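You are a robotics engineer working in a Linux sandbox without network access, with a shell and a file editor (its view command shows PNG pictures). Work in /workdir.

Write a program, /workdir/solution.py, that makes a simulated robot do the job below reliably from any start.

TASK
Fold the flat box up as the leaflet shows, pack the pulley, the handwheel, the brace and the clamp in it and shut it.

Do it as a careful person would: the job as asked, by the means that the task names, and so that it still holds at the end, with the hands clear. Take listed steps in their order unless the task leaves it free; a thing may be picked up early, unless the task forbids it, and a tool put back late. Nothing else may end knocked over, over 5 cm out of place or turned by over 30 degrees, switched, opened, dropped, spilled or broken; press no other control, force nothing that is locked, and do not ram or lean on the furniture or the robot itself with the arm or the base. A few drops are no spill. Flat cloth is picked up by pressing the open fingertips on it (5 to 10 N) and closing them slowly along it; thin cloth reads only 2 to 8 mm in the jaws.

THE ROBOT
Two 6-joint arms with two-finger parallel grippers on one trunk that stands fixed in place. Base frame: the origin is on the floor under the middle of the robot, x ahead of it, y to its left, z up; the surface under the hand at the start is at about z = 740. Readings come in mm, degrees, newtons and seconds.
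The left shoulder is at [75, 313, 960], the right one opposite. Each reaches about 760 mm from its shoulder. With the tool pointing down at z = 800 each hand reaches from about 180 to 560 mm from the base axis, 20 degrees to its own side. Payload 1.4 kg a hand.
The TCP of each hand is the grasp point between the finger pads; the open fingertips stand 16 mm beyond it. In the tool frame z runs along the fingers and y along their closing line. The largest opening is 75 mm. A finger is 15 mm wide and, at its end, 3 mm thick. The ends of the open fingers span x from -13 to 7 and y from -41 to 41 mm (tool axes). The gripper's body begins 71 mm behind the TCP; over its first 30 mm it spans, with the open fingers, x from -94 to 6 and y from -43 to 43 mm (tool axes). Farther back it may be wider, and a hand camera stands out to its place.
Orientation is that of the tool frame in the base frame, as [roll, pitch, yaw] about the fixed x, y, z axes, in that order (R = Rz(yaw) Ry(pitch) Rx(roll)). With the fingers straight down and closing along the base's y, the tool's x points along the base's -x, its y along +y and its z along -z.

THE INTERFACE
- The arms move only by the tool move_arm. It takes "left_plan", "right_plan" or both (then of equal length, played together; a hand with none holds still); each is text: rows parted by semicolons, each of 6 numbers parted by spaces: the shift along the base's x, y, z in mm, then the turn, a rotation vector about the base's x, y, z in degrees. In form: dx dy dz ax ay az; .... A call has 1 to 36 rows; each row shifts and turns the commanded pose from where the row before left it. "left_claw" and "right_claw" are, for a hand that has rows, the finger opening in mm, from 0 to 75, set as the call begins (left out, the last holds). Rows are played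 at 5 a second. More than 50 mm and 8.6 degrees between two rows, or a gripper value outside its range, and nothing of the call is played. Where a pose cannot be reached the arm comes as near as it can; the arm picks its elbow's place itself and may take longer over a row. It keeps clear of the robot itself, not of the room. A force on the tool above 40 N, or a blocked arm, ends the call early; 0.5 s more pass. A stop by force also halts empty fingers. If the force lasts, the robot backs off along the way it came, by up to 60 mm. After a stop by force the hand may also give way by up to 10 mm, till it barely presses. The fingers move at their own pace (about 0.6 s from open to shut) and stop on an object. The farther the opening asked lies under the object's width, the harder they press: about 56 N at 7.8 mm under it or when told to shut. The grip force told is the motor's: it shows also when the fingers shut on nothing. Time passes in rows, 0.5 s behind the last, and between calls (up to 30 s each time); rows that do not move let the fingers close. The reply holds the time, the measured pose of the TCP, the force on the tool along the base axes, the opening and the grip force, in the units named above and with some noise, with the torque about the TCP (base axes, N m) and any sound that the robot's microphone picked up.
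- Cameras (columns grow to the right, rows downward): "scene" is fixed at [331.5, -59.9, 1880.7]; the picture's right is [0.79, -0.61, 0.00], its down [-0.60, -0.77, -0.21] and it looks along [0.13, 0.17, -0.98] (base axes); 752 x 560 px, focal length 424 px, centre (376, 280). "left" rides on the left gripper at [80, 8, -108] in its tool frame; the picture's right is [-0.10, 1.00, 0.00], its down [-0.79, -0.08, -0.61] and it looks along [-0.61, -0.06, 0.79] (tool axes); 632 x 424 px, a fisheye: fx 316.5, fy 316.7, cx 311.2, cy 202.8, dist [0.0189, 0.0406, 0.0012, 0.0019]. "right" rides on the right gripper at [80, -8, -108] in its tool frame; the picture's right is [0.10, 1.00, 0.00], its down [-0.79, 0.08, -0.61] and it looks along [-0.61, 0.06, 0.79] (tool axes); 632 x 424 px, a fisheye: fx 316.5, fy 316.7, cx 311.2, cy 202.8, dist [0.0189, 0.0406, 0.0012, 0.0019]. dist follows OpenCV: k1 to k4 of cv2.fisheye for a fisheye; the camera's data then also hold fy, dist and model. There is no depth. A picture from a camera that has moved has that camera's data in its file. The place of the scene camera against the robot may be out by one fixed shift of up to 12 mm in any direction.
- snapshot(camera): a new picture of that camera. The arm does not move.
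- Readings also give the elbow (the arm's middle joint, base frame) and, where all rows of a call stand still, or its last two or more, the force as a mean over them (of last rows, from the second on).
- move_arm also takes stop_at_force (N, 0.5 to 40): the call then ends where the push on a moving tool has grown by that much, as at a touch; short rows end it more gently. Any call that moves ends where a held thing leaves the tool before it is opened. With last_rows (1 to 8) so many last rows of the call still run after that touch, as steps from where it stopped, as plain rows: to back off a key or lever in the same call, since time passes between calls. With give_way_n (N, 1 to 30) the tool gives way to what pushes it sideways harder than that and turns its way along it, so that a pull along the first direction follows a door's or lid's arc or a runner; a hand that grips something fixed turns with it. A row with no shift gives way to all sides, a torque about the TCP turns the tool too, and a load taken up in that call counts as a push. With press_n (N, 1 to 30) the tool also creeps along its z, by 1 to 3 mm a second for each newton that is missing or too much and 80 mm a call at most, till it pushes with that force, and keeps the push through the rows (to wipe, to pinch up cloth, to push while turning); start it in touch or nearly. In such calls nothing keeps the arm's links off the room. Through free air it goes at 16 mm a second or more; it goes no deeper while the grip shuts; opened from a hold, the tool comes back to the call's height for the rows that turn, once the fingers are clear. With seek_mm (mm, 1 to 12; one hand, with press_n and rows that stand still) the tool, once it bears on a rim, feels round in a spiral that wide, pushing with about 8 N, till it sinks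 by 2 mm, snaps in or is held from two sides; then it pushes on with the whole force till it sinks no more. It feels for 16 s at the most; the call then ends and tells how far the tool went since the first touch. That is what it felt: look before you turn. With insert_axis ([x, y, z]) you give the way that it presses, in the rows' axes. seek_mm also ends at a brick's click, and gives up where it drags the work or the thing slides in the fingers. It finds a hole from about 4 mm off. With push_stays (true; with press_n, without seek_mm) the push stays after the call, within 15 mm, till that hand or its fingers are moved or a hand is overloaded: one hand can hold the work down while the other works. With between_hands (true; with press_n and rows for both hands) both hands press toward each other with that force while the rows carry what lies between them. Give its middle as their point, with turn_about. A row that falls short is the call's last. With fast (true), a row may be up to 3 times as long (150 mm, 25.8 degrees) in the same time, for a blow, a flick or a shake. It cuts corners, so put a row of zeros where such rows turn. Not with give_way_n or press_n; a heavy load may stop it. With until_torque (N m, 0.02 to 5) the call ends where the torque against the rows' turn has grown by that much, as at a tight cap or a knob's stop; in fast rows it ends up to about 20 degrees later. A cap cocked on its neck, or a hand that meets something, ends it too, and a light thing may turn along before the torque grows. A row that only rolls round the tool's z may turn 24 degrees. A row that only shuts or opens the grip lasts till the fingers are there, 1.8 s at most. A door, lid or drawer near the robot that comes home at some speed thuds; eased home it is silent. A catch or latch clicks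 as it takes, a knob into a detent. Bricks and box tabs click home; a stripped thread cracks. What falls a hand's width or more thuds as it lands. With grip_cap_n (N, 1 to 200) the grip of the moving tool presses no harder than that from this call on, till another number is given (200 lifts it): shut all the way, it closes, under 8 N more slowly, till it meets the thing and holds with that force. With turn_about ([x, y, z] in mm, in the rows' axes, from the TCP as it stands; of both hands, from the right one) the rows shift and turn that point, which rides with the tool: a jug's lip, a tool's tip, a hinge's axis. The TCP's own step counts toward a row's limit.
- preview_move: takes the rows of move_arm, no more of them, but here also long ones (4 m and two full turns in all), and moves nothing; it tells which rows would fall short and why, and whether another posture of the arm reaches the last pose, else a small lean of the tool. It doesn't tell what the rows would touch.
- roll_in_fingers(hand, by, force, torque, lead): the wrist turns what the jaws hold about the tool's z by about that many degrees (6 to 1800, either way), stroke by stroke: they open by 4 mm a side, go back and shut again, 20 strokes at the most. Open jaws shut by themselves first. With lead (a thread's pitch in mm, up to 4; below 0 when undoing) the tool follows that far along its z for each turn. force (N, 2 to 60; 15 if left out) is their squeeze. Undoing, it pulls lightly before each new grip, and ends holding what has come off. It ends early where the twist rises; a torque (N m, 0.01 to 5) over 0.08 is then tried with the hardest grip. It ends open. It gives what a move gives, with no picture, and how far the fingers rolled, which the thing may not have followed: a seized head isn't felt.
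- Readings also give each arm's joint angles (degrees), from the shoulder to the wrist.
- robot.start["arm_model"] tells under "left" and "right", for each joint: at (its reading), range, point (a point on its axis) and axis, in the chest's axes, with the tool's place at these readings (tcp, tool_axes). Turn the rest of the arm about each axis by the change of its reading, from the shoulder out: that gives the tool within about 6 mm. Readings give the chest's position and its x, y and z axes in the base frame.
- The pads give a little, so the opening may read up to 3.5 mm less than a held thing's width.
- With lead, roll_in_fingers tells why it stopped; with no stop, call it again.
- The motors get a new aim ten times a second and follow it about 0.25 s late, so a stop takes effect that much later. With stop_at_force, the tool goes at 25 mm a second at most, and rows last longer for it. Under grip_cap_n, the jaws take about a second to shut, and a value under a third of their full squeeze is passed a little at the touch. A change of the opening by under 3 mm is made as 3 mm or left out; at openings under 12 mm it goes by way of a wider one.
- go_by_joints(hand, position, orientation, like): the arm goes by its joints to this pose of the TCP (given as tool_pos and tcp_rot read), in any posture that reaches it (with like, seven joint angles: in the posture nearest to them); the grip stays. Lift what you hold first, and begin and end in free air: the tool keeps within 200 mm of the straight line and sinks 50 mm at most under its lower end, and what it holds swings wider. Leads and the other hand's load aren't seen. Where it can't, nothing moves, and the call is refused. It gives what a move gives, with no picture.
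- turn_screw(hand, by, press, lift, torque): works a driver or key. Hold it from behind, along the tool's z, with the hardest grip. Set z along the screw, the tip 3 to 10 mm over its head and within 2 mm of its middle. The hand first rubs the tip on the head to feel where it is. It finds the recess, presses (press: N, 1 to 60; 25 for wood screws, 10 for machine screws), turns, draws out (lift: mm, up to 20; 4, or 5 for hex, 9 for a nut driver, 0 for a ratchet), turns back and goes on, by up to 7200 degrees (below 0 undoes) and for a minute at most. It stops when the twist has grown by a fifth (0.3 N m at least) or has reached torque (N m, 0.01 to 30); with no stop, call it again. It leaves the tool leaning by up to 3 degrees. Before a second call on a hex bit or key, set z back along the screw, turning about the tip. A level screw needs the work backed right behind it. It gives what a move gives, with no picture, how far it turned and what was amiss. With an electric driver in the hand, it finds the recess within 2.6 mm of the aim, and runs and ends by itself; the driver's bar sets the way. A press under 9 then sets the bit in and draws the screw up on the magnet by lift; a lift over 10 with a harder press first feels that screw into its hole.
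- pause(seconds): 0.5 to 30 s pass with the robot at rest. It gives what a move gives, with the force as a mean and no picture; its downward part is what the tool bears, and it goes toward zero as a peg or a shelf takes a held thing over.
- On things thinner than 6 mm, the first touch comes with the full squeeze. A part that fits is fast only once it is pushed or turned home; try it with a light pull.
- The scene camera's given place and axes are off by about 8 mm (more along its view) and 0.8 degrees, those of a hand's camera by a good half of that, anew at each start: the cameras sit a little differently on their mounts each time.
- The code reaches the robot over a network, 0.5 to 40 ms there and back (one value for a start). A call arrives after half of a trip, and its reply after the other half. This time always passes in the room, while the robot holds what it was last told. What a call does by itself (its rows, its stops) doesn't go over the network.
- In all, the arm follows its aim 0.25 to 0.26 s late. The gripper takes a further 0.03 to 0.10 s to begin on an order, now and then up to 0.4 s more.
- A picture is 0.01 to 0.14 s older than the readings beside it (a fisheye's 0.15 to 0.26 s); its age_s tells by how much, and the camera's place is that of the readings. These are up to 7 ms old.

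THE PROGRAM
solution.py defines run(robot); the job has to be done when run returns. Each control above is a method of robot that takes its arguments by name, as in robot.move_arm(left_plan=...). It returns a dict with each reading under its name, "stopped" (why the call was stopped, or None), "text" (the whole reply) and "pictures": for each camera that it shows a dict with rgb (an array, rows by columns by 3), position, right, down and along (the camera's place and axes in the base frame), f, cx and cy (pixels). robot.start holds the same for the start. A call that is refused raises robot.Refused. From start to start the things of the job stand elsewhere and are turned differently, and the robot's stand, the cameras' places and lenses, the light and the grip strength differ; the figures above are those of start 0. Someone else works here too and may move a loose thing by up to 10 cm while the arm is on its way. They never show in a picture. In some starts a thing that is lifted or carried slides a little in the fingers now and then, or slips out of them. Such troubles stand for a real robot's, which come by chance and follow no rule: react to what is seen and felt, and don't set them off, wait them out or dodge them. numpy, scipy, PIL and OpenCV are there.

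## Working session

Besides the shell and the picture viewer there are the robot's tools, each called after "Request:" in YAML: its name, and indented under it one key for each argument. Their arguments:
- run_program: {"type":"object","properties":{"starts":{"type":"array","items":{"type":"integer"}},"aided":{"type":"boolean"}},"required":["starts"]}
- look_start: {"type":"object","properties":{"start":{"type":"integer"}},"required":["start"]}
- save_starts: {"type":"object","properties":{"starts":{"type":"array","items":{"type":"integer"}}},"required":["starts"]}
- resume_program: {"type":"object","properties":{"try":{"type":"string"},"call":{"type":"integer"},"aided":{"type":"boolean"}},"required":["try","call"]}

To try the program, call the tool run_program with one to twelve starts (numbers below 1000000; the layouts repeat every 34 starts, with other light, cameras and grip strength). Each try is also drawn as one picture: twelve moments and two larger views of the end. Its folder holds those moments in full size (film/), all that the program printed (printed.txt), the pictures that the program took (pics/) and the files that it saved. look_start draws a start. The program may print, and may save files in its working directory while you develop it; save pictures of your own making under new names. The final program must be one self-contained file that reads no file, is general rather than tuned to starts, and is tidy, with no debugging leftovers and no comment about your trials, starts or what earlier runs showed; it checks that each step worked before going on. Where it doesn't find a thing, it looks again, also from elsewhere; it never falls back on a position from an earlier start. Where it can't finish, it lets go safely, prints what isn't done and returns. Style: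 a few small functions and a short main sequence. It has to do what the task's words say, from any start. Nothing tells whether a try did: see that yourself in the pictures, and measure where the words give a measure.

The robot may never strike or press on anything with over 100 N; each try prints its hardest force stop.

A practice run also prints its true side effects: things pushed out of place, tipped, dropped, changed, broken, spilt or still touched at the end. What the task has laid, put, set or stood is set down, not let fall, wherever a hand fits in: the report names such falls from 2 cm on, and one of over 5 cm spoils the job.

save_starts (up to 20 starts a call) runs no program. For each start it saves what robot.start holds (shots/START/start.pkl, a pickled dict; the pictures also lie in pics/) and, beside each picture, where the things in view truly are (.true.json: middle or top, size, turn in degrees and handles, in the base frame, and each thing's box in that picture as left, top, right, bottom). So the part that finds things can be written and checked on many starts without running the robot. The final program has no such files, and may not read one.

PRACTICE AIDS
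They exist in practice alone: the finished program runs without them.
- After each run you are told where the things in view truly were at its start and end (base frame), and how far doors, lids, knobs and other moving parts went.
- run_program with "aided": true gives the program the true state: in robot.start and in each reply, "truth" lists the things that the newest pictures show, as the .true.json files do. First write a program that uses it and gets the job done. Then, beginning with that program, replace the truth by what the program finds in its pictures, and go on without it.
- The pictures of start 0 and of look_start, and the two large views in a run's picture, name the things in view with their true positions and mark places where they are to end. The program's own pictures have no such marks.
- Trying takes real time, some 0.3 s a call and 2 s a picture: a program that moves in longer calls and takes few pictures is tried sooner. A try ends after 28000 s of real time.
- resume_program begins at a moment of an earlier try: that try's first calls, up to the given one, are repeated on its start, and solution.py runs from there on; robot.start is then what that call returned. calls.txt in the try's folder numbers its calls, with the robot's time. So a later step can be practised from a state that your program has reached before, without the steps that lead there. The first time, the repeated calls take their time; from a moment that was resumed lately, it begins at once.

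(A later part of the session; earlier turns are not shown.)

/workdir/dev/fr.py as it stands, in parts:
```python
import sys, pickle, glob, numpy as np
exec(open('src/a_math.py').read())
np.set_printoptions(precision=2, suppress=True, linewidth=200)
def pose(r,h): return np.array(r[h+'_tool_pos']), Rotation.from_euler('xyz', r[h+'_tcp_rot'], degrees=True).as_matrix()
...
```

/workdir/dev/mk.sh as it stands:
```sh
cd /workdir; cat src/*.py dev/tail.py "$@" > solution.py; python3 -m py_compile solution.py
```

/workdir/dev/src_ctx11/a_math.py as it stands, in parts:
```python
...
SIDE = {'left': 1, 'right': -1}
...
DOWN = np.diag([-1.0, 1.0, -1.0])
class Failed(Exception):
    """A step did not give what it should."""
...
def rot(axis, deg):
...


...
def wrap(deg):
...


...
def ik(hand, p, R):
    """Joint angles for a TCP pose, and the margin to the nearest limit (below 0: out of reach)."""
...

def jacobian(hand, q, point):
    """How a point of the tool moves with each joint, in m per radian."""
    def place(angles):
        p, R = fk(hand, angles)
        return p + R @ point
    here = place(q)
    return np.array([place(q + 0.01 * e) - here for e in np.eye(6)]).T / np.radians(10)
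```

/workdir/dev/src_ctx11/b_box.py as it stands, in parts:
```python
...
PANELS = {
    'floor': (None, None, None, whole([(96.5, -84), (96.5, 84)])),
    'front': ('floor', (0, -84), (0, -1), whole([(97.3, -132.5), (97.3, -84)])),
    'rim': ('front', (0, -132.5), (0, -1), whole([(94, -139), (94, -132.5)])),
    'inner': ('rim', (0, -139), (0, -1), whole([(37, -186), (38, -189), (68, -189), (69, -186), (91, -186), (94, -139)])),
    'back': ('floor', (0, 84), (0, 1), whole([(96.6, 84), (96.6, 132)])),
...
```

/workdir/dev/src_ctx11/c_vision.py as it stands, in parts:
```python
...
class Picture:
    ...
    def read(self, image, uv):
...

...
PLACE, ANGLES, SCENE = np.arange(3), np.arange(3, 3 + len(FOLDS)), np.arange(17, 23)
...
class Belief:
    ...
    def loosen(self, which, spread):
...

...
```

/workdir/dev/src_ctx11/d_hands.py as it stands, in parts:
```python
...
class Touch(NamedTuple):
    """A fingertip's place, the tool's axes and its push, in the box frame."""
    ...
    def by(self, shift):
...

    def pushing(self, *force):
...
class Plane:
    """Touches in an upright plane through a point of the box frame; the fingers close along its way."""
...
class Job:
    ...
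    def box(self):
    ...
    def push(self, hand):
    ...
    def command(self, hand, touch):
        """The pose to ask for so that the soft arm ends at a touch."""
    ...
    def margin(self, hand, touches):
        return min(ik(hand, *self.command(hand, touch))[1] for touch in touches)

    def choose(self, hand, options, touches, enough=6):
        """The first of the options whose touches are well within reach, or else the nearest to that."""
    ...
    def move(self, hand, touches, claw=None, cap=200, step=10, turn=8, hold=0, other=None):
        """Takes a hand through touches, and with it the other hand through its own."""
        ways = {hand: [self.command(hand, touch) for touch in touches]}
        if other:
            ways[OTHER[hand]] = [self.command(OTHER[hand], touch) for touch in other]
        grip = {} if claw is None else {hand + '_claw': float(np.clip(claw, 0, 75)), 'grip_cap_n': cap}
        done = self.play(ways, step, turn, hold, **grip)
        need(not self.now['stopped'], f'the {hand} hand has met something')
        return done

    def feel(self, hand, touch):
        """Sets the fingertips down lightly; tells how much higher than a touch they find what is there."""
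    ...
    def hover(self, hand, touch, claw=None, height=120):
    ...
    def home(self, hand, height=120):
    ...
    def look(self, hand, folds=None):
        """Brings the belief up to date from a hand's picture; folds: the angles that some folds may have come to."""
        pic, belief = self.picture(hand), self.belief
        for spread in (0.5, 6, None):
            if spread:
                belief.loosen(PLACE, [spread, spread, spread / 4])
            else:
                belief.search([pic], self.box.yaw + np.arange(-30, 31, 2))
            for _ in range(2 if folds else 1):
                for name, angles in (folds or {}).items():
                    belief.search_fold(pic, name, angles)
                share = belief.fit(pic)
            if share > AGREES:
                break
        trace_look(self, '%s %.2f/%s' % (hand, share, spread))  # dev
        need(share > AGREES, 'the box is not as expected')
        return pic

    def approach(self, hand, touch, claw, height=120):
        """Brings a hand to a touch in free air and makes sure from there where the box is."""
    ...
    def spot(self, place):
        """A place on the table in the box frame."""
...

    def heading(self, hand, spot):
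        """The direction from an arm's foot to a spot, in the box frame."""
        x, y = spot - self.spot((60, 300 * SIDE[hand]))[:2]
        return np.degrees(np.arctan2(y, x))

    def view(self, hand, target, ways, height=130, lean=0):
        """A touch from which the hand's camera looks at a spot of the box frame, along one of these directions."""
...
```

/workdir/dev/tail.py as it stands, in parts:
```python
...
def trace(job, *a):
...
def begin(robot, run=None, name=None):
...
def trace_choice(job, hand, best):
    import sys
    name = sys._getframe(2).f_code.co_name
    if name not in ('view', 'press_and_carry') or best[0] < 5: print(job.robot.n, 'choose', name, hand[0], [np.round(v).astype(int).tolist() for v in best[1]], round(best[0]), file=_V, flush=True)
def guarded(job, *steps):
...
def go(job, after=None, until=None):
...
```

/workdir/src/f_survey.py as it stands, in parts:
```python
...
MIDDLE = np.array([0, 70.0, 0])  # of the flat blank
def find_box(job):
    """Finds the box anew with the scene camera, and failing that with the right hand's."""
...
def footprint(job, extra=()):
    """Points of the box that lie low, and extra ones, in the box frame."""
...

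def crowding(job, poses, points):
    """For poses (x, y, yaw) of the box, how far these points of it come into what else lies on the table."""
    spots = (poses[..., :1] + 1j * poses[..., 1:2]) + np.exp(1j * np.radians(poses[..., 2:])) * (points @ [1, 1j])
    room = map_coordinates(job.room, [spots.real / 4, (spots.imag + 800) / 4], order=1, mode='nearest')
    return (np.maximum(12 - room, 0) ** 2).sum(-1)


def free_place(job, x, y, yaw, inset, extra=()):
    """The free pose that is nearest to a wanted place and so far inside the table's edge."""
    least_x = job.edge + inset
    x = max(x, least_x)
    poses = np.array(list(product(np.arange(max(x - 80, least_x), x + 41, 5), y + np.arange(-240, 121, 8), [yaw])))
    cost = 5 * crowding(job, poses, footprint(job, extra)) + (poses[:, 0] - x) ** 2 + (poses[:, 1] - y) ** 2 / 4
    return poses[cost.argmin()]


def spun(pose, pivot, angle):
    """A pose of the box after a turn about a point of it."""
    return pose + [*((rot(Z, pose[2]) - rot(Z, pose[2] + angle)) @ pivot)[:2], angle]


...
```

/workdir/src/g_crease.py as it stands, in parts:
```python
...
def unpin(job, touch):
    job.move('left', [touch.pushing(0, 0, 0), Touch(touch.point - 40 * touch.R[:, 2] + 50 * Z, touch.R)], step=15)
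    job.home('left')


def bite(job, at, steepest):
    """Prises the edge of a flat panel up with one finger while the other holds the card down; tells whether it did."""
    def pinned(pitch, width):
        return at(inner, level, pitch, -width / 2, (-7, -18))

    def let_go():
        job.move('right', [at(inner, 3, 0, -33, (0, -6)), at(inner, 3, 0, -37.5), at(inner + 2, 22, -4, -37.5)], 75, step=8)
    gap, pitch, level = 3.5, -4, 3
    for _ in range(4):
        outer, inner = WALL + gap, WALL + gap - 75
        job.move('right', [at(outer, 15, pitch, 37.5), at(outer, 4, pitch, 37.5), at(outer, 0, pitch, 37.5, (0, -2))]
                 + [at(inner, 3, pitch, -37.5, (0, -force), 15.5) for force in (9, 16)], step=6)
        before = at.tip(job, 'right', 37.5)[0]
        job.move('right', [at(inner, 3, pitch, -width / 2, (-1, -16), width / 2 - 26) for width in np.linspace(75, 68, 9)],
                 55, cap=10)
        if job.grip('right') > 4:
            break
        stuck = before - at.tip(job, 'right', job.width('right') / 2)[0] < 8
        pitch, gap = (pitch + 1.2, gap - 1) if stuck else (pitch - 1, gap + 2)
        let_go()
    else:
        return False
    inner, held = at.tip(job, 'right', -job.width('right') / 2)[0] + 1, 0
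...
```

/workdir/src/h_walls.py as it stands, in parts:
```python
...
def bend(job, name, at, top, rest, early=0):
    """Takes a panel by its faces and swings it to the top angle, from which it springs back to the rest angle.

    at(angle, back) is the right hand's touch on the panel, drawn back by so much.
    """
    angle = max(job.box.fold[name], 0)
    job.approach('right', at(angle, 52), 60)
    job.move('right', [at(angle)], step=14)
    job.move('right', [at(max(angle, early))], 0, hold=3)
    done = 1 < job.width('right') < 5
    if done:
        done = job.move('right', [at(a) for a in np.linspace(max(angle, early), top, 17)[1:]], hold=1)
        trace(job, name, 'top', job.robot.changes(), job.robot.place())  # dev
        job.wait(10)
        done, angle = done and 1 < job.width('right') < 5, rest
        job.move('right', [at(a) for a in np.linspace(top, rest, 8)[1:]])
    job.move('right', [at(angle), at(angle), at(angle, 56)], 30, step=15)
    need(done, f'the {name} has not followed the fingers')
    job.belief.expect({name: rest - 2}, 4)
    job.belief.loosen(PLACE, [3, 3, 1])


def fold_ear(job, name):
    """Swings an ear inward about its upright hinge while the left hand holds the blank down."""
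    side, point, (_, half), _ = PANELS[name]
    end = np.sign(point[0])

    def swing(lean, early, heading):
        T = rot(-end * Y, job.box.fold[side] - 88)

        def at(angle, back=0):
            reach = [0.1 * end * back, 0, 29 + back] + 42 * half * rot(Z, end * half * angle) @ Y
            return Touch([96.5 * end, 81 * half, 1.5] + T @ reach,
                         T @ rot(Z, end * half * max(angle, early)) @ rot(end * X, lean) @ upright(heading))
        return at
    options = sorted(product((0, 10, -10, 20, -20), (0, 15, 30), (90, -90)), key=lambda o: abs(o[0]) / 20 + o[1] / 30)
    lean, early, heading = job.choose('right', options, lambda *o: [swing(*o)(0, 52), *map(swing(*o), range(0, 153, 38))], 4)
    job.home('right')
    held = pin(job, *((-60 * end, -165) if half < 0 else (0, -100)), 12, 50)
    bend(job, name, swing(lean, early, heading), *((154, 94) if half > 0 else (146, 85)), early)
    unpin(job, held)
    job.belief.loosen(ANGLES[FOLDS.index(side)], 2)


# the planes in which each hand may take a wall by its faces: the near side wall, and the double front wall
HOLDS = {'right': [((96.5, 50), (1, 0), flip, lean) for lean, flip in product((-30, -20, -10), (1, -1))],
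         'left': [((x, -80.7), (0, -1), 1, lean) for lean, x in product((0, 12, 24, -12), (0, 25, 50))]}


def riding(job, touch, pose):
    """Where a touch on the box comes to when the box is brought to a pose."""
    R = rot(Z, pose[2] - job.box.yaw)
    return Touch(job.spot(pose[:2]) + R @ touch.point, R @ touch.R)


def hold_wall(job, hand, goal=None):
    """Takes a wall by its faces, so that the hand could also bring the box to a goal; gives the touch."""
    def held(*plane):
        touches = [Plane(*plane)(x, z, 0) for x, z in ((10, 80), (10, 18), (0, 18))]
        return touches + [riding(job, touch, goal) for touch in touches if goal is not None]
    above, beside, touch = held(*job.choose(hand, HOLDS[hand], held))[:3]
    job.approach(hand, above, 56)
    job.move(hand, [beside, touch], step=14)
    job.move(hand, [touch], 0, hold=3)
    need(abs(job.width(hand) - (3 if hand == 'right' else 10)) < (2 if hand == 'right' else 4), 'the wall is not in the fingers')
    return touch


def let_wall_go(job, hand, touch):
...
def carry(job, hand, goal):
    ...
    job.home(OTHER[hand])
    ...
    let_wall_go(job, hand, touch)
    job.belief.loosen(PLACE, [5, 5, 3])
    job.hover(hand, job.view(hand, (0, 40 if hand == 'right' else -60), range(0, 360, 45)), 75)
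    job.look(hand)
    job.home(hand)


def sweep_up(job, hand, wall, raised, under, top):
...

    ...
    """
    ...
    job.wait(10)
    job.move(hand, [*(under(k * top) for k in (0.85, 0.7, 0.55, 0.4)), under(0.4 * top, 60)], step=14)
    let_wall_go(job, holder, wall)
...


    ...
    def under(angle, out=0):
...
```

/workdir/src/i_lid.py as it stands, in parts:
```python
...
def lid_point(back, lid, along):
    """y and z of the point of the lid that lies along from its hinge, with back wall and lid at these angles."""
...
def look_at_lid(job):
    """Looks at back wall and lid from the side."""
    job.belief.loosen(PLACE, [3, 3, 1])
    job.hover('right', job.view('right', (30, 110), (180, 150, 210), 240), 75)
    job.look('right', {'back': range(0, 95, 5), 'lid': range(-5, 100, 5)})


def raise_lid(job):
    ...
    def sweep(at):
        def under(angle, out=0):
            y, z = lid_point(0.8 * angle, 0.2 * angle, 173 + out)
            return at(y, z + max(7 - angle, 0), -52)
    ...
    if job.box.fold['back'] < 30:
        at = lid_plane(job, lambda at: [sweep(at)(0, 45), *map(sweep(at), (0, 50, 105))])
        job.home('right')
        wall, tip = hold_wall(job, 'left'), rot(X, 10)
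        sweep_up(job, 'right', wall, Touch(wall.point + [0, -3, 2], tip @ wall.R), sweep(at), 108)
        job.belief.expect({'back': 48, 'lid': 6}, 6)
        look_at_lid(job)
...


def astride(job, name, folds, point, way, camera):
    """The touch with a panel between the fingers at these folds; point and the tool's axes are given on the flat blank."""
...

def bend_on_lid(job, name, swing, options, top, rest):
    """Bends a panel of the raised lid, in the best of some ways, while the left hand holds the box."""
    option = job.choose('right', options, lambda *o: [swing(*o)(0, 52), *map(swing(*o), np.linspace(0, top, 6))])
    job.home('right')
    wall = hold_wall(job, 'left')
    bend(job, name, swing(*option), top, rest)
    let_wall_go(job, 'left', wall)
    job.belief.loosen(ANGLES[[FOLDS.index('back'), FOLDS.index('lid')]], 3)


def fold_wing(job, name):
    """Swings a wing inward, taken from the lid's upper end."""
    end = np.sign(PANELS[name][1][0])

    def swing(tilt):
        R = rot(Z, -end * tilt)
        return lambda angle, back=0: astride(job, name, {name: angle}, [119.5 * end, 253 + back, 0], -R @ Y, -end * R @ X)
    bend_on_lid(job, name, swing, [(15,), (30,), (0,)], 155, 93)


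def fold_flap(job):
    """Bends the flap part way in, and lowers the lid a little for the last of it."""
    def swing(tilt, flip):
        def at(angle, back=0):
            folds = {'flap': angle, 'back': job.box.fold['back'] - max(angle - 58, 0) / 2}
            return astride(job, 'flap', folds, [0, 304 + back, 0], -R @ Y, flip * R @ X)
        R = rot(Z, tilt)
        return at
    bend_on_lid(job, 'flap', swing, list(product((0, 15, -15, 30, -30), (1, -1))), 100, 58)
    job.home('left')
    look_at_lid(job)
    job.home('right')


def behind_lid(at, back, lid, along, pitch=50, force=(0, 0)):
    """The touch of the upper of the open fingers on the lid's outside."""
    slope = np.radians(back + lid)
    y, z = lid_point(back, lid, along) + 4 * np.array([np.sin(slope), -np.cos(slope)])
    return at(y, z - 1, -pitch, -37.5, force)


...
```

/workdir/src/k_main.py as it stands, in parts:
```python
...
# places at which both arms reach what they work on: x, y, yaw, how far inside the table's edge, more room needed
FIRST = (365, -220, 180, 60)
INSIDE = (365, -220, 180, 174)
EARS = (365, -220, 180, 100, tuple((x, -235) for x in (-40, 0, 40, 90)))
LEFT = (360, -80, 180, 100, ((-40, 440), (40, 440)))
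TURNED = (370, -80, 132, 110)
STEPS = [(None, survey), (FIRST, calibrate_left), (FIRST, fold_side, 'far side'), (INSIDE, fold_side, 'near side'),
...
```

```bash
cd /workdir; python3 - <<'EOF'
import re
def sub(p,a,b,n=1):
    s=open(p).read(); assert s.count(a)>=1,(p,a); open(p,'w').write(s.replace(a,b) if n==0 else s.replace(a,b,n))
# --- trunk in the reach model
sub('src/a_math.py','def jacobian(','''BULK = np.array([(0, 0, 16), (-47, 0, -25), (98, 0, -105), *product((-94, 6), (-43, 43), (-66, -100))])  # of a gripper
TRUNK_FRONT, TRUNK_TOP = 166.0, 862.0


def leeway(hand, p, R):
    """How far a pose is from the arm's limits and the gripper from the robot's trunk."""
    x, _, z = (p + BULK @ R.T).T
    return min(ik(hand, p, R)[1], np.maximum(x - TRUNK_FRONT, z - TRUNK_TOP).min())


def jacobian(''')
sub('src/d_hands.py','min(ik(hand, *self.command(hand, touch))[1] for','min(leeway(hand, *self.command(hand, touch)) for')
sub('src/d_hands.py','np.arange(-30, 31, 2)','np.arange(-40, 41, 2)')
sub('src/d_hands.py','''    def heading(self''','''    def riding(self, touch, pose):
        """Where a touch on the box comes to when the box is brought to a pose."""
        R = rot(Z, pose[2] - self.box.yaw)
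        return Touch(self.spot(pose[:2]) + R @ touch.point, R @ touch.R)

    def heading(self''')
sub('src/d_hands.py',"f'the {hand} hand has met something')\n        return done","'a hand has met something')\n        return done")
# --- sliding
p='src/f_survey.py'; s=open(p).read()
a=s.index('def crowding'); b=s.index('def free_place')
s=s[:a]+'''def placed(poses, points):
    """Where points of the box lie, as x + iy, for poses (x, y, yaw) of it."""
    return poses[..., :1] + 1j * poses[..., 1:2] + np.exp(1j * np.radians(poses[..., 2:])) * (points @ [1, 1j])


def crowding(job, poses, points):
    """For poses of the box, how far these points of it come into what else lies on the table."""
    spots = placed(poses, points)
    room = map_coordinates(job.room, [spots.real / 4, (spots.imag + 800) / 4], order=1, mode='nearest')
    return (np.maximum(12 - room, 0) ** 2).sum(-1)


'''+s[b:]
a=s.index('def spun')
s=s[:a]+'''def spun(pose, turn):
    """The poses through which the blank goes in a turn about its middle."""
    return np.array([pose + [*((rot(Z, pose[2]) - rot(Z, pose[2] + angle)) @ MIDDLE)[:2], angle]
                     for angle in np.linspace(0, turn, 5)])


def plan_turn(job, goal, turn):
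    """The shift to make before a turn of the blank, and the corner of its floor for the left hand."""
    here, points = job.belief.x[PLACE], footprint(job)

    def cost(option):
        shift, corner = option
        poses = spun(here + [*shift, 0], turn)
        left, right, middle = placed(poses, np.array([corner, np.negative(corner), MIDDLE[:2]])).T
        unfit = [max(job.edge + 25, 215) - np.minimum(left.real, right.real), job.edge + 70 - middle.real,
                 abs(left - (60 + 300j)) - 600, abs(right - (60 - 300j)) - 560, (right - left).imag + 20]
        rest = np.array([*(goal - poses[-1])[:2], 0])
        way = [*np.linspace(here, poses[0], 5)[1:-1], *poses]
        if abs(wrap(goal[2] - poses[-1, 2])) < 10:
            way += list(np.linspace(poses[-1], poses[-1] + rest, 5))
        return (crowding(job, np.array(way), points).mean() + 200 * np.maximum(unfit, 0).max(1).sum()
                + np.abs(shift).sum() + 150 * any(shift) + np.abs(rest).sum() / 2)
    return min(product(product(range(-180, 121, 30), range(-200, 241, 40)), product((85, -85), (72, -72))), key=cost)


def lean_on(job, hand, way, claw):
    """Sets a hand's fingertips down on the card; gives its way at the level that they feel."""
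    job.approach(hand, way[0].by(35 * Z), claw)
    level = job.feel(hand, way[0])
    return [touch.by(level * Z) for touch in way]


def dragging(way, force):
    """The touches that press the card down, draw it along a way and leave it."""
    steps = np.diff([touch.point for touch in way], axis=0)
    pulls = 0.75 * force * steps / np.linalg.norm(steps, axis=1, keepdims=True)
    return [way[0].pushing(0, 0, -force), way[0].pushing(*(pulls[0] - force * Z)),
            *(touch.pushing(*(pull - force * Z)) for touch, pull in zip(way[1:], pulls)),
            way[-1].pushing(0, 0, -force), way[-1], way[-1].by(60 * Z)]


def spin(job, turn, corner):
    """Turns the blank about its middle, with the fingertips of both hands on opposite corners of its floor."""
    poses, ways = spun(job.belief.x[PLACE], turn), {}

    def way(hand, lean):
        spots = [job.riding(Touch((*np.multiply(corner, SIDE[hand]), 3), DOWN), pose).point for pose in poses]
        return [Touch(spot, rot(Z, job.heading(hand, spot[:2])) @ rot(Y, -lean) @ DOWN) for spot in spots]
    for hand in SIDE:
        best = job.choose(hand, [(hand, lean) for lean in (25, 35, 43, 12, 0)], way, 10)
        ways[hand] = dragging(lean_on(job, hand, way(*best), 0), 10)
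    job.move('right', ways['right'], other=ways['left'])
    job.home('left')
    job.home('right')
    find_box(job)


def drag(job, shift):
    """Shifts the blank, with both fingertips of the right hand on its floor."""
    shift = job.box.R.T @ [*shift, 0]

    def way(lean, angle, flip):
        touch = Plane((0, 35), (rot(Z, 90 + angle) @ shift)[:2] / np.linalg.norm(shift), flip, lean)(0, 3, 0)
        return [touch.by(k * shift) for k in (0, 0.5, 1)]
    options = product((0, 15, -15, 28, -28), (0, 30, -30, 60, -60), (1, -1))
    best = job.choose('right', options, lambda *option: [touch.by(30 * Z) for touch in way(*option)], 12)
    job.move('right', dragging(lean_on(job, 'right', way(*best), 66), 9), step=12)
    job.belief.x[PLACE] += job.box.R @ shift
    job.belief.loosen(PLACE, [8, 8, 4])
    job.hover('right', job.view('right', (0, 40), range(0, 360, 45)))
    job.look('right')


def slide(job, goal):
    """Slides the flat blank on the table to a pose."""
    job.home('left')
    for _ in range(12):
        miss = goal - job.belief.x[PLACE]
        turn = np.clip(wrap(miss[2]), -60, 60)
        trace(job, 'slide', job.belief.x[PLACE], goal)  # dev
        if abs(turn) > 6:
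            shift, corner = plan_turn(job, goal, turn)
            if any(shift):
                drag(job, shift)
            job.home('right')
            spin(job, turn, corner)
        elif abs(miss[0]) > 12 or abs(miss[1]) > 20:
            drag(job, miss[:2])
        else:
            return
    raise Failed('the blank does not slide into place')
'''
open(p,'w').write(s)
# --- bite
sub('src/g_crease.py','''        job.move('right', [at(inner, 3, pitch, -width / 2, (-1, -16), width / 2 - 26) for width in np.linspace(75, 68, 9)],
                 55, cap=10)''','''        level = 3 + max(-25 - job.push('right')[2], 0) / 5
        job.move('right', [at(inner, level, pitch, -width / 2, (-1, -16), width / 2 - 26) for width in np.linspace(75, 68, 9)],
                 55, cap=10)''')
sub('src/g_crease.py',"gap, pitch, level = 3.5, -4, 3","gap, pitch = 3.5, -4")
# --- walls
p='src/h_walls.py'; s=open(p).read()
a=s.index('def riding'); b=s.index('def hold_wall'); s=s[:a]+s[b:]
s=s.replace("riding(job, ","job.riding(")
s=s.replace("[((96.5, 50), (1, 0), flip, lean) for lean, flip in product((-30, -20, -10), (1, -1))]","[((96.5, 50), (1, 0), 1, lean) for lean in (-30, -20, -10, 0)]")
s=s.replace("product((0, 12, 24, -12), (0, 25, 50))","product((0, -12, -24, -34), (0, 25, 50))")
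s=s.replace("    job.approach('right', at(angle, 52), 60)\n    job.move('right', [at(angle)], step=14)","    job.move('right', [at(angle)], step=14)")
s=s.replace("""    bend(job, name, swing(lean, early, heading), *(""","""    at = swing(lean, early, heading)
    job.approach('right', at(job.box.fold[name], 52), 60)
    bend(job, name, at, *(""")
s=s.replace("under(0.4 * top, 60)], step=14)","under(0.3 * top, 35)], step=14)")
s=s.replace("""    job.hover(hand, job.view(hand, (0, 40 if hand == 'right' else -60), range(0, 360, 45)), 75)
    job.look(hand)
    job.home(hand)""","""    job.home(hand)
    find_box(job)""").replace("    job.belief.loosen(PLACE, [5, 5, 3])\n    job.home(hand)","    job.home(hand)")
open(p,'w').write(s)
# --- lid
p='src/i_lid.py'; s=open(p).read()
s=s.replace("lid_point(0.8 * angle, 0.2 * angle, 173 + out)","lid_point(min(0.84 * angle, 90), max(0.16 * angle, angle - 90), 173 + out)")
s=s.replace("map(sweep(at), (0, 50, 105))","map(sweep(at), (0, 50, 120))").replace("sweep(at), 108)","sweep(at), 120)").replace("{'back': 48, 'lid': 6}","{'back': 42, 'lid': 10}")
a=s.index('def bend_on_lid'); b=s.index('def behind_lid')
s=s[:a]+'''def bend_on_lid(job, name, swing, options, top, rest):
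    """Bends a panel of the raised lid, in the best of some ways, while the left hand holds the box."""
    job.home('right')
    wall = hold_wall(job, 'left')
    look_at_lid(job)
    at = swing(*job.choose('right', options, lambda *o: [swing(*o)(0, 52), *map(swing(*o), np.linspace(0, top, 6))]))
    job.hover('right', at(job.box.fold[name], 52), 60)
    bend(job, name, at, top, rest)
    let_wall_go(job, 'left', wall)


def fold_wing(job, name):
    """Swings a wing inward, taken from the lid's upper end; where the arm needs it, the lid is raised meanwhile."""
    end = np.sign(PANELS[name][1][0])

    def swing(tilt, rise):
        def at(angle, back=0):
            folds = {name: angle, 'back': job.box.fold['back'] + rise * min(angle / 93, 1)}
            return astride(job, name, folds, [119.5 * end, 253 + back, 0], -R @ Y, -end * R @ X)
        R = rot(Z, -end * tilt)
        return at
    bend_on_lid(job, name, swing, product((30, 20, 45, 10, 0), (0, 20, 40)), 155, 93)


def fold_flap(job):
    """Bends the flap part way in, and lowers the lid a little for the last of it."""
    def swing(tilt, flip):
        def at(angle, back=0):
            folds = {'flap': angle, 'back': job.box.fold['back'] - max(angle - 58, 0) / 2.5}
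            return astride(job, 'flap', folds, [0, 304 + back, 0], -R @ Y, flip * R @ X)
        R = rot(Z, tilt)
        return at
    bend_on_lid(job, 'flap', swing, product((0, 15, -15, 30, -30), (1, -1)), 100, 58)
    job.home('left')
    look_at_lid(job)
    job.home('right')


'''+s[b:]
s=s.replace("job.view('right', (30, 110), (180, 150, 210), 240), 75)","job.view('right', (30, 110), (180, 210, 150, 240), 240), 75)")
open(p,'w').write(s)
p='src/k_main.py'; s=open(p).read()
s=s.replace("FIRST = (365, -220, 180, 60)","FIRST = (345, -200, 180, 60)").replace("INSIDE = (365, -220, 180, 174)","INSIDE = (410, -200, 180, 174)").replace("TURNED = (370, -80, 132, 110)","TURNED = (440, -80, 132, 110)")
s=s.replace("            job.home('left')\n            slide(","            slide(").replace("    for _ in range(4):\n        try:","    for _ in range(5):\n        try:")
open(p,'w').write(s)
sub('dev/tail.py',"'press_and_carry'","'drag'")
EOF
sh dev/mk.sh dev/all.py
```

```text
(no output)
```

```bash
cd /workdir; python3 - <<'EOF'
p='src/h_walls.py'; s=open(p).read()
s=s.replace("    job.home(hand)\n    find_box(job)","    job.home(hand)\n    job.belief.loosen(PLACE, [5, 5, 3])\n    job.look('scene')")
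open(p,'w').write(s)
EOF
cat > dev/g1.py <<'EOF'
def run(robot):
    go(begin(robot), until='calibrate left')
EOF
sh dev/mk.sh dev/g1.py
```

```text
(no output)
```

Request:
run_program:
  starts: [4,13,29,32]
  aided: true

```text
start 4: the program ran to its end; ended at 42 s after 21 calls; force stops 0; side effects: none; picture: runs/098_start4/film.png
truly, at the start (base frame, mm): flat box middle [480.0, -304.0, 742.0], turned -19.0 degrees; pulley middle [301.0, 204.0, 753.0], turned -88.0 degrees; flat box inside top [481.0, -303.0, 744.0], turned -19.0 degrees; handwheel middle [303.0, 127.0, 753.0], turned -78.0 degrees; brace middle [379.0, 207.0, 753.0], turned -96.0 degrees; clamp middle [381.0, 129.0, 753.0], turned -63.0 degrees; flat box left back ear middle [401.0, -164.0, 742.0], turned to -0.0 degrees (shut 90.0, open 0.0); flat box left side middle [366.0, -266.0, 742.0], turned to 0.1 degrees (shut 90.0, open 0.0); order tray middle [341.0, 167.0, 745.0], turned -88.0 degrees; flat box left lid wing middle [444.0, -66.0, 742.0], turned to 0.0 degrees (shut 90.0, open 0.0); flat box back wall middle [515.0, -202.0, 742.0], turned to -0.1 degrees (shut 90.0, open 0.0); flat box left front ear middle [331.0, -370.0, 742.0], turned to 0.0 degrees (shut 90.0, open 0.0); flat box lid middle [548.0, -104.0, 742.0], turned to -0.0 degrees (shut 90.0, open 0.0); flat box front wall middle [445.0, -407.0, 742.0], turned to -0.0 degrees (shut 90.0, open 0.0); flat box wall top middle [436.0, -433.0, 742.0], turned to -0.0 degrees (shut 90.0, open 0.0); flat box lid flap middle [580.0, -11.0, 742.0], turned to -0.0 degrees (shut 90.0, open 0.0)
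truly, at the end (base frame, mm): flat box middle [341.0, -304.0, 741.0], turned -19.0 degrees; pulley middle [301.0, 204.0, 753.0], turned -88.0 degrees; flat box inside top [342.0, -303.0, 743.0], turned -19.0 degrees; handwheel middle [303.0, 127.0, 753.0], turned -78.0 degrees; brace middle [379.0, 207.0, 753.0], turned -96.0 degrees; clamp middle [381.0, 129.0, 753.0], turned -63.0 degrees; flat box inner wall middle [289.0, -458.0, 742.0], turned to -0.0 degrees (shut 90.0, open 0.0); flat box wall top middle [298.0, -433.0, 742.0], turned to -0.0 degrees (shut 90.0, open 0.0); flat box front wall middle [306.0, -407.0, 742.0], turned to 0.1 degrees (shut 90.0, open 0.0); flat box left front ear middle [192.0, -370.0, 742.0], turned to 0.2 degrees (shut 90.0, open 0.0); flat box right front ear middle [420.0, -447.0, 742.0], turned to -0.0 degrees (shut 90.0, open 0.0); flat box left side middle [227.0, -266.0, 742.0], turned to 0.4 degrees (shut 90.0, open 0.0); flat box right side middle [455.0, -343.0, 742.0], turned to 0.5 degrees (shut 90.0, open 0.0); fan carrier middle [586.0, 489.0, 764.0], turned 0.0 degrees; folded teal t-shirt middle [411.0, -791.0, 771.0], turned -89.0 degrees; folded teal t-shirt middle [419.0, -787.0, 750.0], turned -91.0 degrees
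truly, parts that move: flat box left back ear turns from 90 (shut) to 0 (open) degrees: -0 at the start, -0 to 0.3 on the way, 0.3 at the end; flat box left side turns from 90 (shut) to 0 (open) degrees: 0.1 at the start, 0.1 to 0.4 on the way, 0.4 at the end; flat box left lid wing turns from 90 (shut) to 0 (open) degrees: 0 at the start, 0 to 0 on the way, 0 at the end; flat box back wall turns from 90 (shut) to 0 (open) degrees: -0.1 at the start, -0.1 to 0.8 on the way, 0 at the end; flat box left front ear turns from 90 (shut) to 0 (open) degrees: 0 at the start, 0 to 0.2 on the way, 0.2 at the end; flat box lid turns from 90 (shut) to 0 (open) degrees: -0 at the start, -0.1 to -0 on the way, -0 at the end; flat box front wall turns from 90 (shut) to 0 (open) degrees: -0 at the start, -0 to 0.1 on the way, 0.1 at the end; flat box wall top turns from 90 (shut) to 0 (open) degrees: -0 at the start, -0 to -0 on the way, -0 at the end

start 13: the program ran to its end; ended at 41 s after 20 calls; force stops 0; side effects: none; picture: runs/098_start13/film.png
truly, at the start (base frame, mm): flat box middle [467.0, -256.0, 741.0], turned -36.0 degrees; pulley middle [596.0, 115.0, 753.0], turned 95.0 degrees; flat box inside top [468.0, -255.0, 743.0], turned -36.0 degrees; handwheel middle [589.0, 192.0, 753.0], turned 105.0 degrees; brace middle [518.0, 108.0, 753.0], turned 87.0 degrees; clamp middle [511.0, 186.0, 753.0], turned 120.0 degrees; flat box left side middle [369.0, -186.0, 741.0], turned to 0.0 degrees (shut 90.0, open 0.0); flat box left front ear middle [305.0, -275.0, 741.0], turned to -0.0 degrees (shut 90.0, open 0.0); flat box left back ear middle [432.0, -98.0, 741.0], turned to 0.0 degrees (shut 90.0, open 0.0); flat box front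 wall middle [404.0, -344.0, 741.0], turned to -0.0 degrees (shut 90.0, open 0.0); flat box wall top middle [388.0, -366.0, 741.0], turned to -0.0 degrees (shut 90.0, open 0.0); flat box inner wall middle [372.0, -388.0, 741.0], turned to -0.0 degrees (shut 90.0, open 0.0); flat box back wall middle [530.0, -168.0, 741.0], turned to -0.0 degrees (shut 90.0, open 0.0); flat box left lid wing middle [502.0, -17.0, 741.0], turned to 0.0 degrees (shut 90.0, open 0.0); flat box lid middle [590.0, -84.0, 741.0], turned to 0.0 degrees (shut 90.0, open 0.0); flat box right side middle [565.0, -326.0, 741.0], turned to 0.0 degrees (shut 90.0, open 0.0)
truly, at the end (base frame, mm): flat box middle [379.0, -293.0, 741.0], turned -36.0 degrees; pulley middle [596.0, 115.0, 753.0], turned 95.0 degrees; flat box inside top [380.0, -292.0, 743.0], turned -36.0 degrees; handwheel middle [589.0, 192.0, 753.0], turned 105.0 degrees; brace middle [518.0, 108.0, 753.0], turned 87.0 degrees; clamp middle [511.0, 186.0, 753.0], turned 120.0 degrees; flat box inner wall middle [282.0, -424.0, 742.0], turned to 0.0 degrees (shut 90.0, open 0.0); flat box wall top middle [298.0, -403.0, 742.0], turned to 0.0 degrees (shut 90.0, open 0.0); flat box front wall middle [315.0, -380.0, 742.0], turned to 0.0 degrees (shut 90.0, open 0.0); flat box right front ear middle [411.0, -453.0, 742.0], turned to 0.0 degrees (shut 90.0, open 0.0); flat box left front ear middle [217.0, -310.0, 742.0], turned to -0.0 degrees (shut 90.0, open 0.0); flat box right side middle [476.0, -365.0, 742.0], turned to 0.2 degrees (shut 90.0, open 0.0); flat box left side middle [282.0, -222.0, 742.0], turned to 0.2 degrees (shut 90.0, open 0.0); folded teal t-shirt middle [461.0, -791.0, 771.0], turned -89.0 degrees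; flat box back wall middle [443.0, -206.0, 741.0], turned to 0.0 degrees (shut 90.0, open 0.0); folded teal t-shirt middle [469.0, -787.0, 750.0], turned -91.0 degrees
truly, parts that move: flat box left side turns from 90 (shut) to 0 (open) degrees: 0 at the start, 0 to 0.2 on the way, 0.2 at the end; flat box left front ear turns from 90 (shut) to 0 (open) degrees: -0 at the start, -0 to -0 on the way, -0 at the end; flat box left back ear turns from 90 (shut) to 0 (open) degrees: 0 at the start, 0 to 0.2 on the way, 0.2 at the end; flat box front wall turns from 90 (shut) to 0 (open) degrees: -0 at the start, -0 to -0 on the way, 0 at the end; flat box wall top turns from 90 (shut) to 0 (open) degrees: -0 at the start, -0 to -0 on the way, 0 at the end; flat box inner wall turns from 90 (shut) to 0 (open) degrees: -0 at the start, -0 to -0 on the way, 0 at the end; flat box back wall turns from 90 (shut) to 0 (open) degrees: -0 at the start, -0 to -0 on the way, 0 at the end; flat box left lid wing turns from 90 (shut) to 0 (open) degrees: 0 at the start, 0 to 0 on the way, 0 at the end

start 29: the program ran to its end; ended at 40 s after 20 calls; force stops 0; side effects: none; picture: runs/098_start29/film.png
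truly, at the start (base frame, mm): flat box middle [499.0, -370.0, 742.0], turned -5.0 degrees; pulley middle [408.0, 158.0, 753.0], turned 152.0 degrees; flat box inside top [499.0, -368.0, 744.0], turned -5.0 degrees; handwheel middle [339.0, 195.0, 753.0], turned 162.0 degrees; brace middle [372.0, 89.0, 753.0], turned 144.0 degrees; clamp middle [303.0, 126.0, 753.0], turned 177.0 degrees; flat box left lid wing middle [409.0, -146.0, 742.0], turned to 0.0 degrees (shut 90.0, open 0.0); flat box left back ear middle [389.0, -251.0, 742.0], turned to -0.0 degrees (shut 90.0, open 0.0); flat box lid middle [519.0, -160.0, 742.0], turned to -0.0 degrees (shut 90.0, open 0.0); flat box left side middle [379.0, -359.0, 742.0], turned to 0.0 degrees (shut 90.0, open 0.0); flat box back wall middle [509.0, -262.0, 743.0], turned to -0.2 degrees (shut 90.0, open 0.0); flat box lid flap middle [528.0, -62.0, 742.0], turned to -0.0 degrees (shut 90.0, open 0.0); flat box right lid wing middle [629.0, -167.0, 743.0], turned to -0.0 degrees (shut 90.0, open 0.0); flat box left front ear middle [368.0, -468.0, 742.0], turned to 0.1 degrees (shut 90.0, open 0.0); flat box right back ear middle [629.0, -274.0, 743.0], turned to 0.1 degrees (shut 90.0, open 0.0); fan carrier middle [586.0, 439.0, 764.0], turned 0.0 degrees
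truly, at the end (base frame, mm): flat box middle [372.0, -340.0, 741.0], turned -7.0 degrees; pulley middle [408.0, 158.0, 753.0], turned 152.0 degrees; flat box inside top [372.0, -338.0, 743.0], turned -7.0 degrees; handwheel middle [339.0, 195.0, 753.0], turned 162.0 degrees; brace middle [372.0, 89.0, 753.0], turned 144.0 degrees; clamp middle [303.0, 126.0, 753.0], turned 177.0 degrees; flat box left front ear middle [239.0, -435.0, 742.0], turned to 0.2 degrees (shut 90.0, open 0.0); flat box inner wall middle [353.0, -501.0, 742.0], turned to -0.0 degrees (shut 90.0, open 0.0); flat box wall top middle [356.0, -475.0, 742.0], turned to 0.0 degrees (shut 90.0, open 0.0); flat box front wall middle [359.0, -447.0, 742.0], turned to 0.0 degrees (shut 90.0, open 0.0); flat box left side middle [252.0, -326.0, 742.0], turned to 0.3 degrees (shut 90.0, open 0.0); flat box right front ear middle [479.0, -463.0, 742.0], turned to 0.0 degrees (shut 90.0, open 0.0); flat box left back ear middle [265.0, -219.0, 742.0], turned to 0.3 degrees (shut 90.0, open 0.0); flat box right side middle [492.0, -354.0, 742.0], turned to 1.1 degrees (shut 90.0, open 0.0); flat box back wall middle [384.0, -232.0, 742.0], turned to 0.0 degrees (shut 90.0, open 0.0); fan carrier middle [586.0, 439.0, 764.0], turned 0.0 degrees
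truly, parts that move: flat box left lid wing turns from 90 (shut) to 0 (open) degrees: 0 at the start, 0 to 0.1 on the way, 0.1 at the end; flat box left back ear turns from 90 (shut) to 0 (open) degrees: -0 at the start, -0 to 0.3 on the way, 0.3 at the end; flat box lid turns from 90 (shut) to 0 (open) degrees: -0 at the start, -0 to -0 on the way, -0 at the end; flat box left side turns from 90 (shut) to 0 (open) degrees: 0 at the start, 0 to 0.3 on the way, 0.3 at the end; flat box back wall turns from 90 (shut) to 0 (open) degrees: -0.2 at the start, -0.2 to -0 on the way, 0 at the end; flat box lid flap turns from 90 (shut) to 0 (open) degrees: -0 at the start, -0 to -0 on the way, -0 at the end; flat box right lid wing turns from 90 (shut) to 0 (open) degrees: -0 at the start, -0 to -0 on the way, -0 at the end; flat box left front ear turns from 90 (shut) to 0 (open) degrees: 0.1 at the start, 0.1 to 0.2 on the way, 0.2 at the end

start 32: the program ran to its end; ended at 51 s after 20 calls; force stops 0; side effects: none; picture: runs/098_start32/film.png
truly, at the start (base frame, mm): flat box middle [429.0, -92.0, 741.0], turned -71.0 degrees; pulley middle [426.0, 138.0, 753.0], turned 51.0 degrees; flat box inside top [431.0, -91.0, 743.0], turned -71.0 degrees; handwheel middle [475.0, 199.0, 753.0], turned 61.0 degrees; brace middle [365.0, 187.0, 753.0], turned 43.0 degrees; clamp middle [414.0, 248.0, 753.0], turned 76.0 degrees; flat box left front ear middle [287.0, -13.0, 742.0], turned to 0.0 degrees (shut 90.0, open 0.0); flat box wall top middle [301.0, -135.0, 741.0], turned to 0.0 degrees (shut 90.0, open 0.0); flat box inner wall middle [275.0, -144.0, 741.0], turned to 0.0 degrees (shut 90.0, open 0.0); flat box front wall middle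 [327.0, -126.0, 742.0], turned to -0.0 degrees (shut 90.0, open 0.0); flat box left side middle [391.0, 23.0, 742.0], turned to 0.0 degrees (shut 90.0, open 0.0); order tray middle [420.0, 193.0, 745.0], turned 51.0 degrees; flat box right front ear middle [364.0, -241.0, 742.0], turned to -0.0 degrees (shut 90.0, open 0.0); flat box left back ear middle [493.0, 57.0, 741.0], turned to 0.0 degrees (shut 90.0, open 0.0); flat box right side middle [468.0, -206.0, 742.0], turned to 0.0 degrees (shut 90.0, open 0.0); flat box back wall middle [532.0, -57.0, 742.0], turned to 0.3 degrees (shut 90.0, open 0.0)
truly, at the end (base frame, mm): flat box middle [374.0, -164.0, 741.0], turned -70.0 degrees; pulley middle [426.0, 138.0, 753.0], turned 51.0 degrees; flat box inside top [376.0, -164.0, 743.0], turned -70.0 degrees; handwheel middle [475.0, 199.0, 753.0], turned 61.0 degrees; brace middle [365.0, 187.0, 753.0], turned 43.0 degrees; clamp middle [414.0, 248.0, 753.0], turned 76.0 degrees; flat box right front ear middle [313.0, -316.0, 742.0], turned to -0.0 degrees (shut 90.0, open 0.0); flat box right side middle [416.0, -278.0, 742.0], turned to 0.2 degrees (shut 90.0, open 0.0); flat box inner wall middle [222.0, -221.0, 742.0], turned to 0.0 degrees (shut 90.0, open 0.0); flat box wall top middle [247.0, -212.0, 742.0], turned to 0.0 degrees (shut 90.0, open 0.0); folded teal t-shirt middle [461.0, -741.0, 771.0], turned -89.0 degrees; flat box front wall middle [273.0, -202.0, 742.0], turned to 0.1 degrees (shut 90.0, open 0.0); folded teal t-shirt middle [470.0, -737.0, 750.0], turned -91.0 degrees; order tray middle [420.0, 193.0, 745.0], turned 51.0 degrees; fan carrier middle [636.0, 539.0, 764.0], turned 0.0 degrees; flat box right back ear middle [517.0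, -240.0, 742.0], turned to 0.2 degrees (shut 90.0, open 0.0)
truly, parts that move: flat box left front ear turns from 90 (shut) to 0 (open) degrees: 0 at the start, 0 to 0 on the way, 0 at the end; flat box wall top turns from 90 (shut) to 0 (open) degrees: 0 at the start, 0 to 0 on the way, 0 at the end; flat box inner wall turns from 90 (shut) to 0 (open) degrees: 0 at the start, 0 to 0 on the way, 0 at the end; flat box front wall turns from 90 (shut) to 0 (open) degrees: -0 at the start, -0 to 0.1 on the way, 0.1 at the end; flat box left side turns from 90 (shut) to 0 (open) degrees: 0 at the start, 0 to 0.2 on the way, 0.2 at the end; flat box right front ear turns from 90 (shut) to 0 (open) degrees: -0 at the start, -0 to -0 on the way, -0 at the end; flat box left back ear turns from 90 (shut) to 0 (open) degrees: 0 at the start, 0 to 0.3 on the way, 0.3 at the end; flat box right side turns from 90 (shut) to 0 (open) degrees: 0 at the start, 0 to 0.2 on the way, 0.2 at the end
```

```bash
cd /workdir; python3 dev/sum.py 098; for s in 4 13 29 32; do echo == $s; grep "slide\|spin [lr]\|choose spin\|edge\|look left" runs/098_start$s/moves.txt | grep -v "spin . .*1[78][0-9]\] F" | cut -c1-110 | head -30; done
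```

```text
098_start13 NOT DONE 20 
    result = getattr(arr, method)(*args, **kwds)
TypeError: ufunc 'rint' not supported for the input types, and the inputs could not be safely coerced to any supported types according to the casting rule ''safe''


098_start29 NOT DONE 21 
    result = getattr(arr, method)(*args, **kwds)
TypeError: ufunc 'rint' not supported for the input types, and the inputs could not be safely coerced to any supported types according to the casting rule ''safe''


098_start32 NOT DONE 26 
    result = getattr(arr, method)(*args, **kwds)
TypeError: ufunc 'rint' not supported for the input types, and the inputs could not be safely coerced to any supported types according to the casting rule ''safe''


098_start4 NOT DONE 21 
    result = getattr(arr, method)(*args, **kwds)
TypeError: ufunc 'rint' not supported for the input types, and the inputs could not be safely coerced to any supported types according to the casting rule ''safe''


== 4
11 edge 196.0 parts [337.3 163. ]
11 slide [ 483.3 -303.5  341.4] [ 345 -200  180]
21 slide r [ -27 -221  186] F [ 1 -1  0] w 66.0 g 0   
    slide(job, job.places[place])
  File "solution.py", line 922, in slide
== 13
11 edge 236.0 parts [548.5 148.1]
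11 slide [ 469.1 -252.3  325.1] [ 346. -200.  180.]
20 slide r [  17 -247  186] F [-1  0 -1] w 66.0 g 0   
    slide(job, job.places[place])
  File "solution.py", line 922, in slide
== 29
11 edge 196.0 parts [355.3 135.5]
11 slide [ 501.3 -370.   354.6] [ 345 -200  180]
20 slide r [-103 -177  186] F [ 0 -1  0] w 65.9 g 0   
    slide(job, job.places[place])
  File "solution.py", line 922, in slide
== 32
11 edge 260.0 parts [424.4 184.3]
11 slide [439.1 -91.9 288.9] [ 345. -200.  180.]
20 slide r [ 277 -238  184] F [-2  0  0] w 66.1 g 0   
    slide(job, job.places[place])
  File "solution.py", line 922, in slide
```

```bash
cd /workdir; sed -i 's/\[np.round(v).astype(int).tolist() for v in best\[1\]\]/[v if isinstance(v, str) else np.round(v).astype(int).tolist() for v in best[1]]/' dev/tail.py; sh dev/mk.sh dev/g1.py
```

```text
(no output)
```

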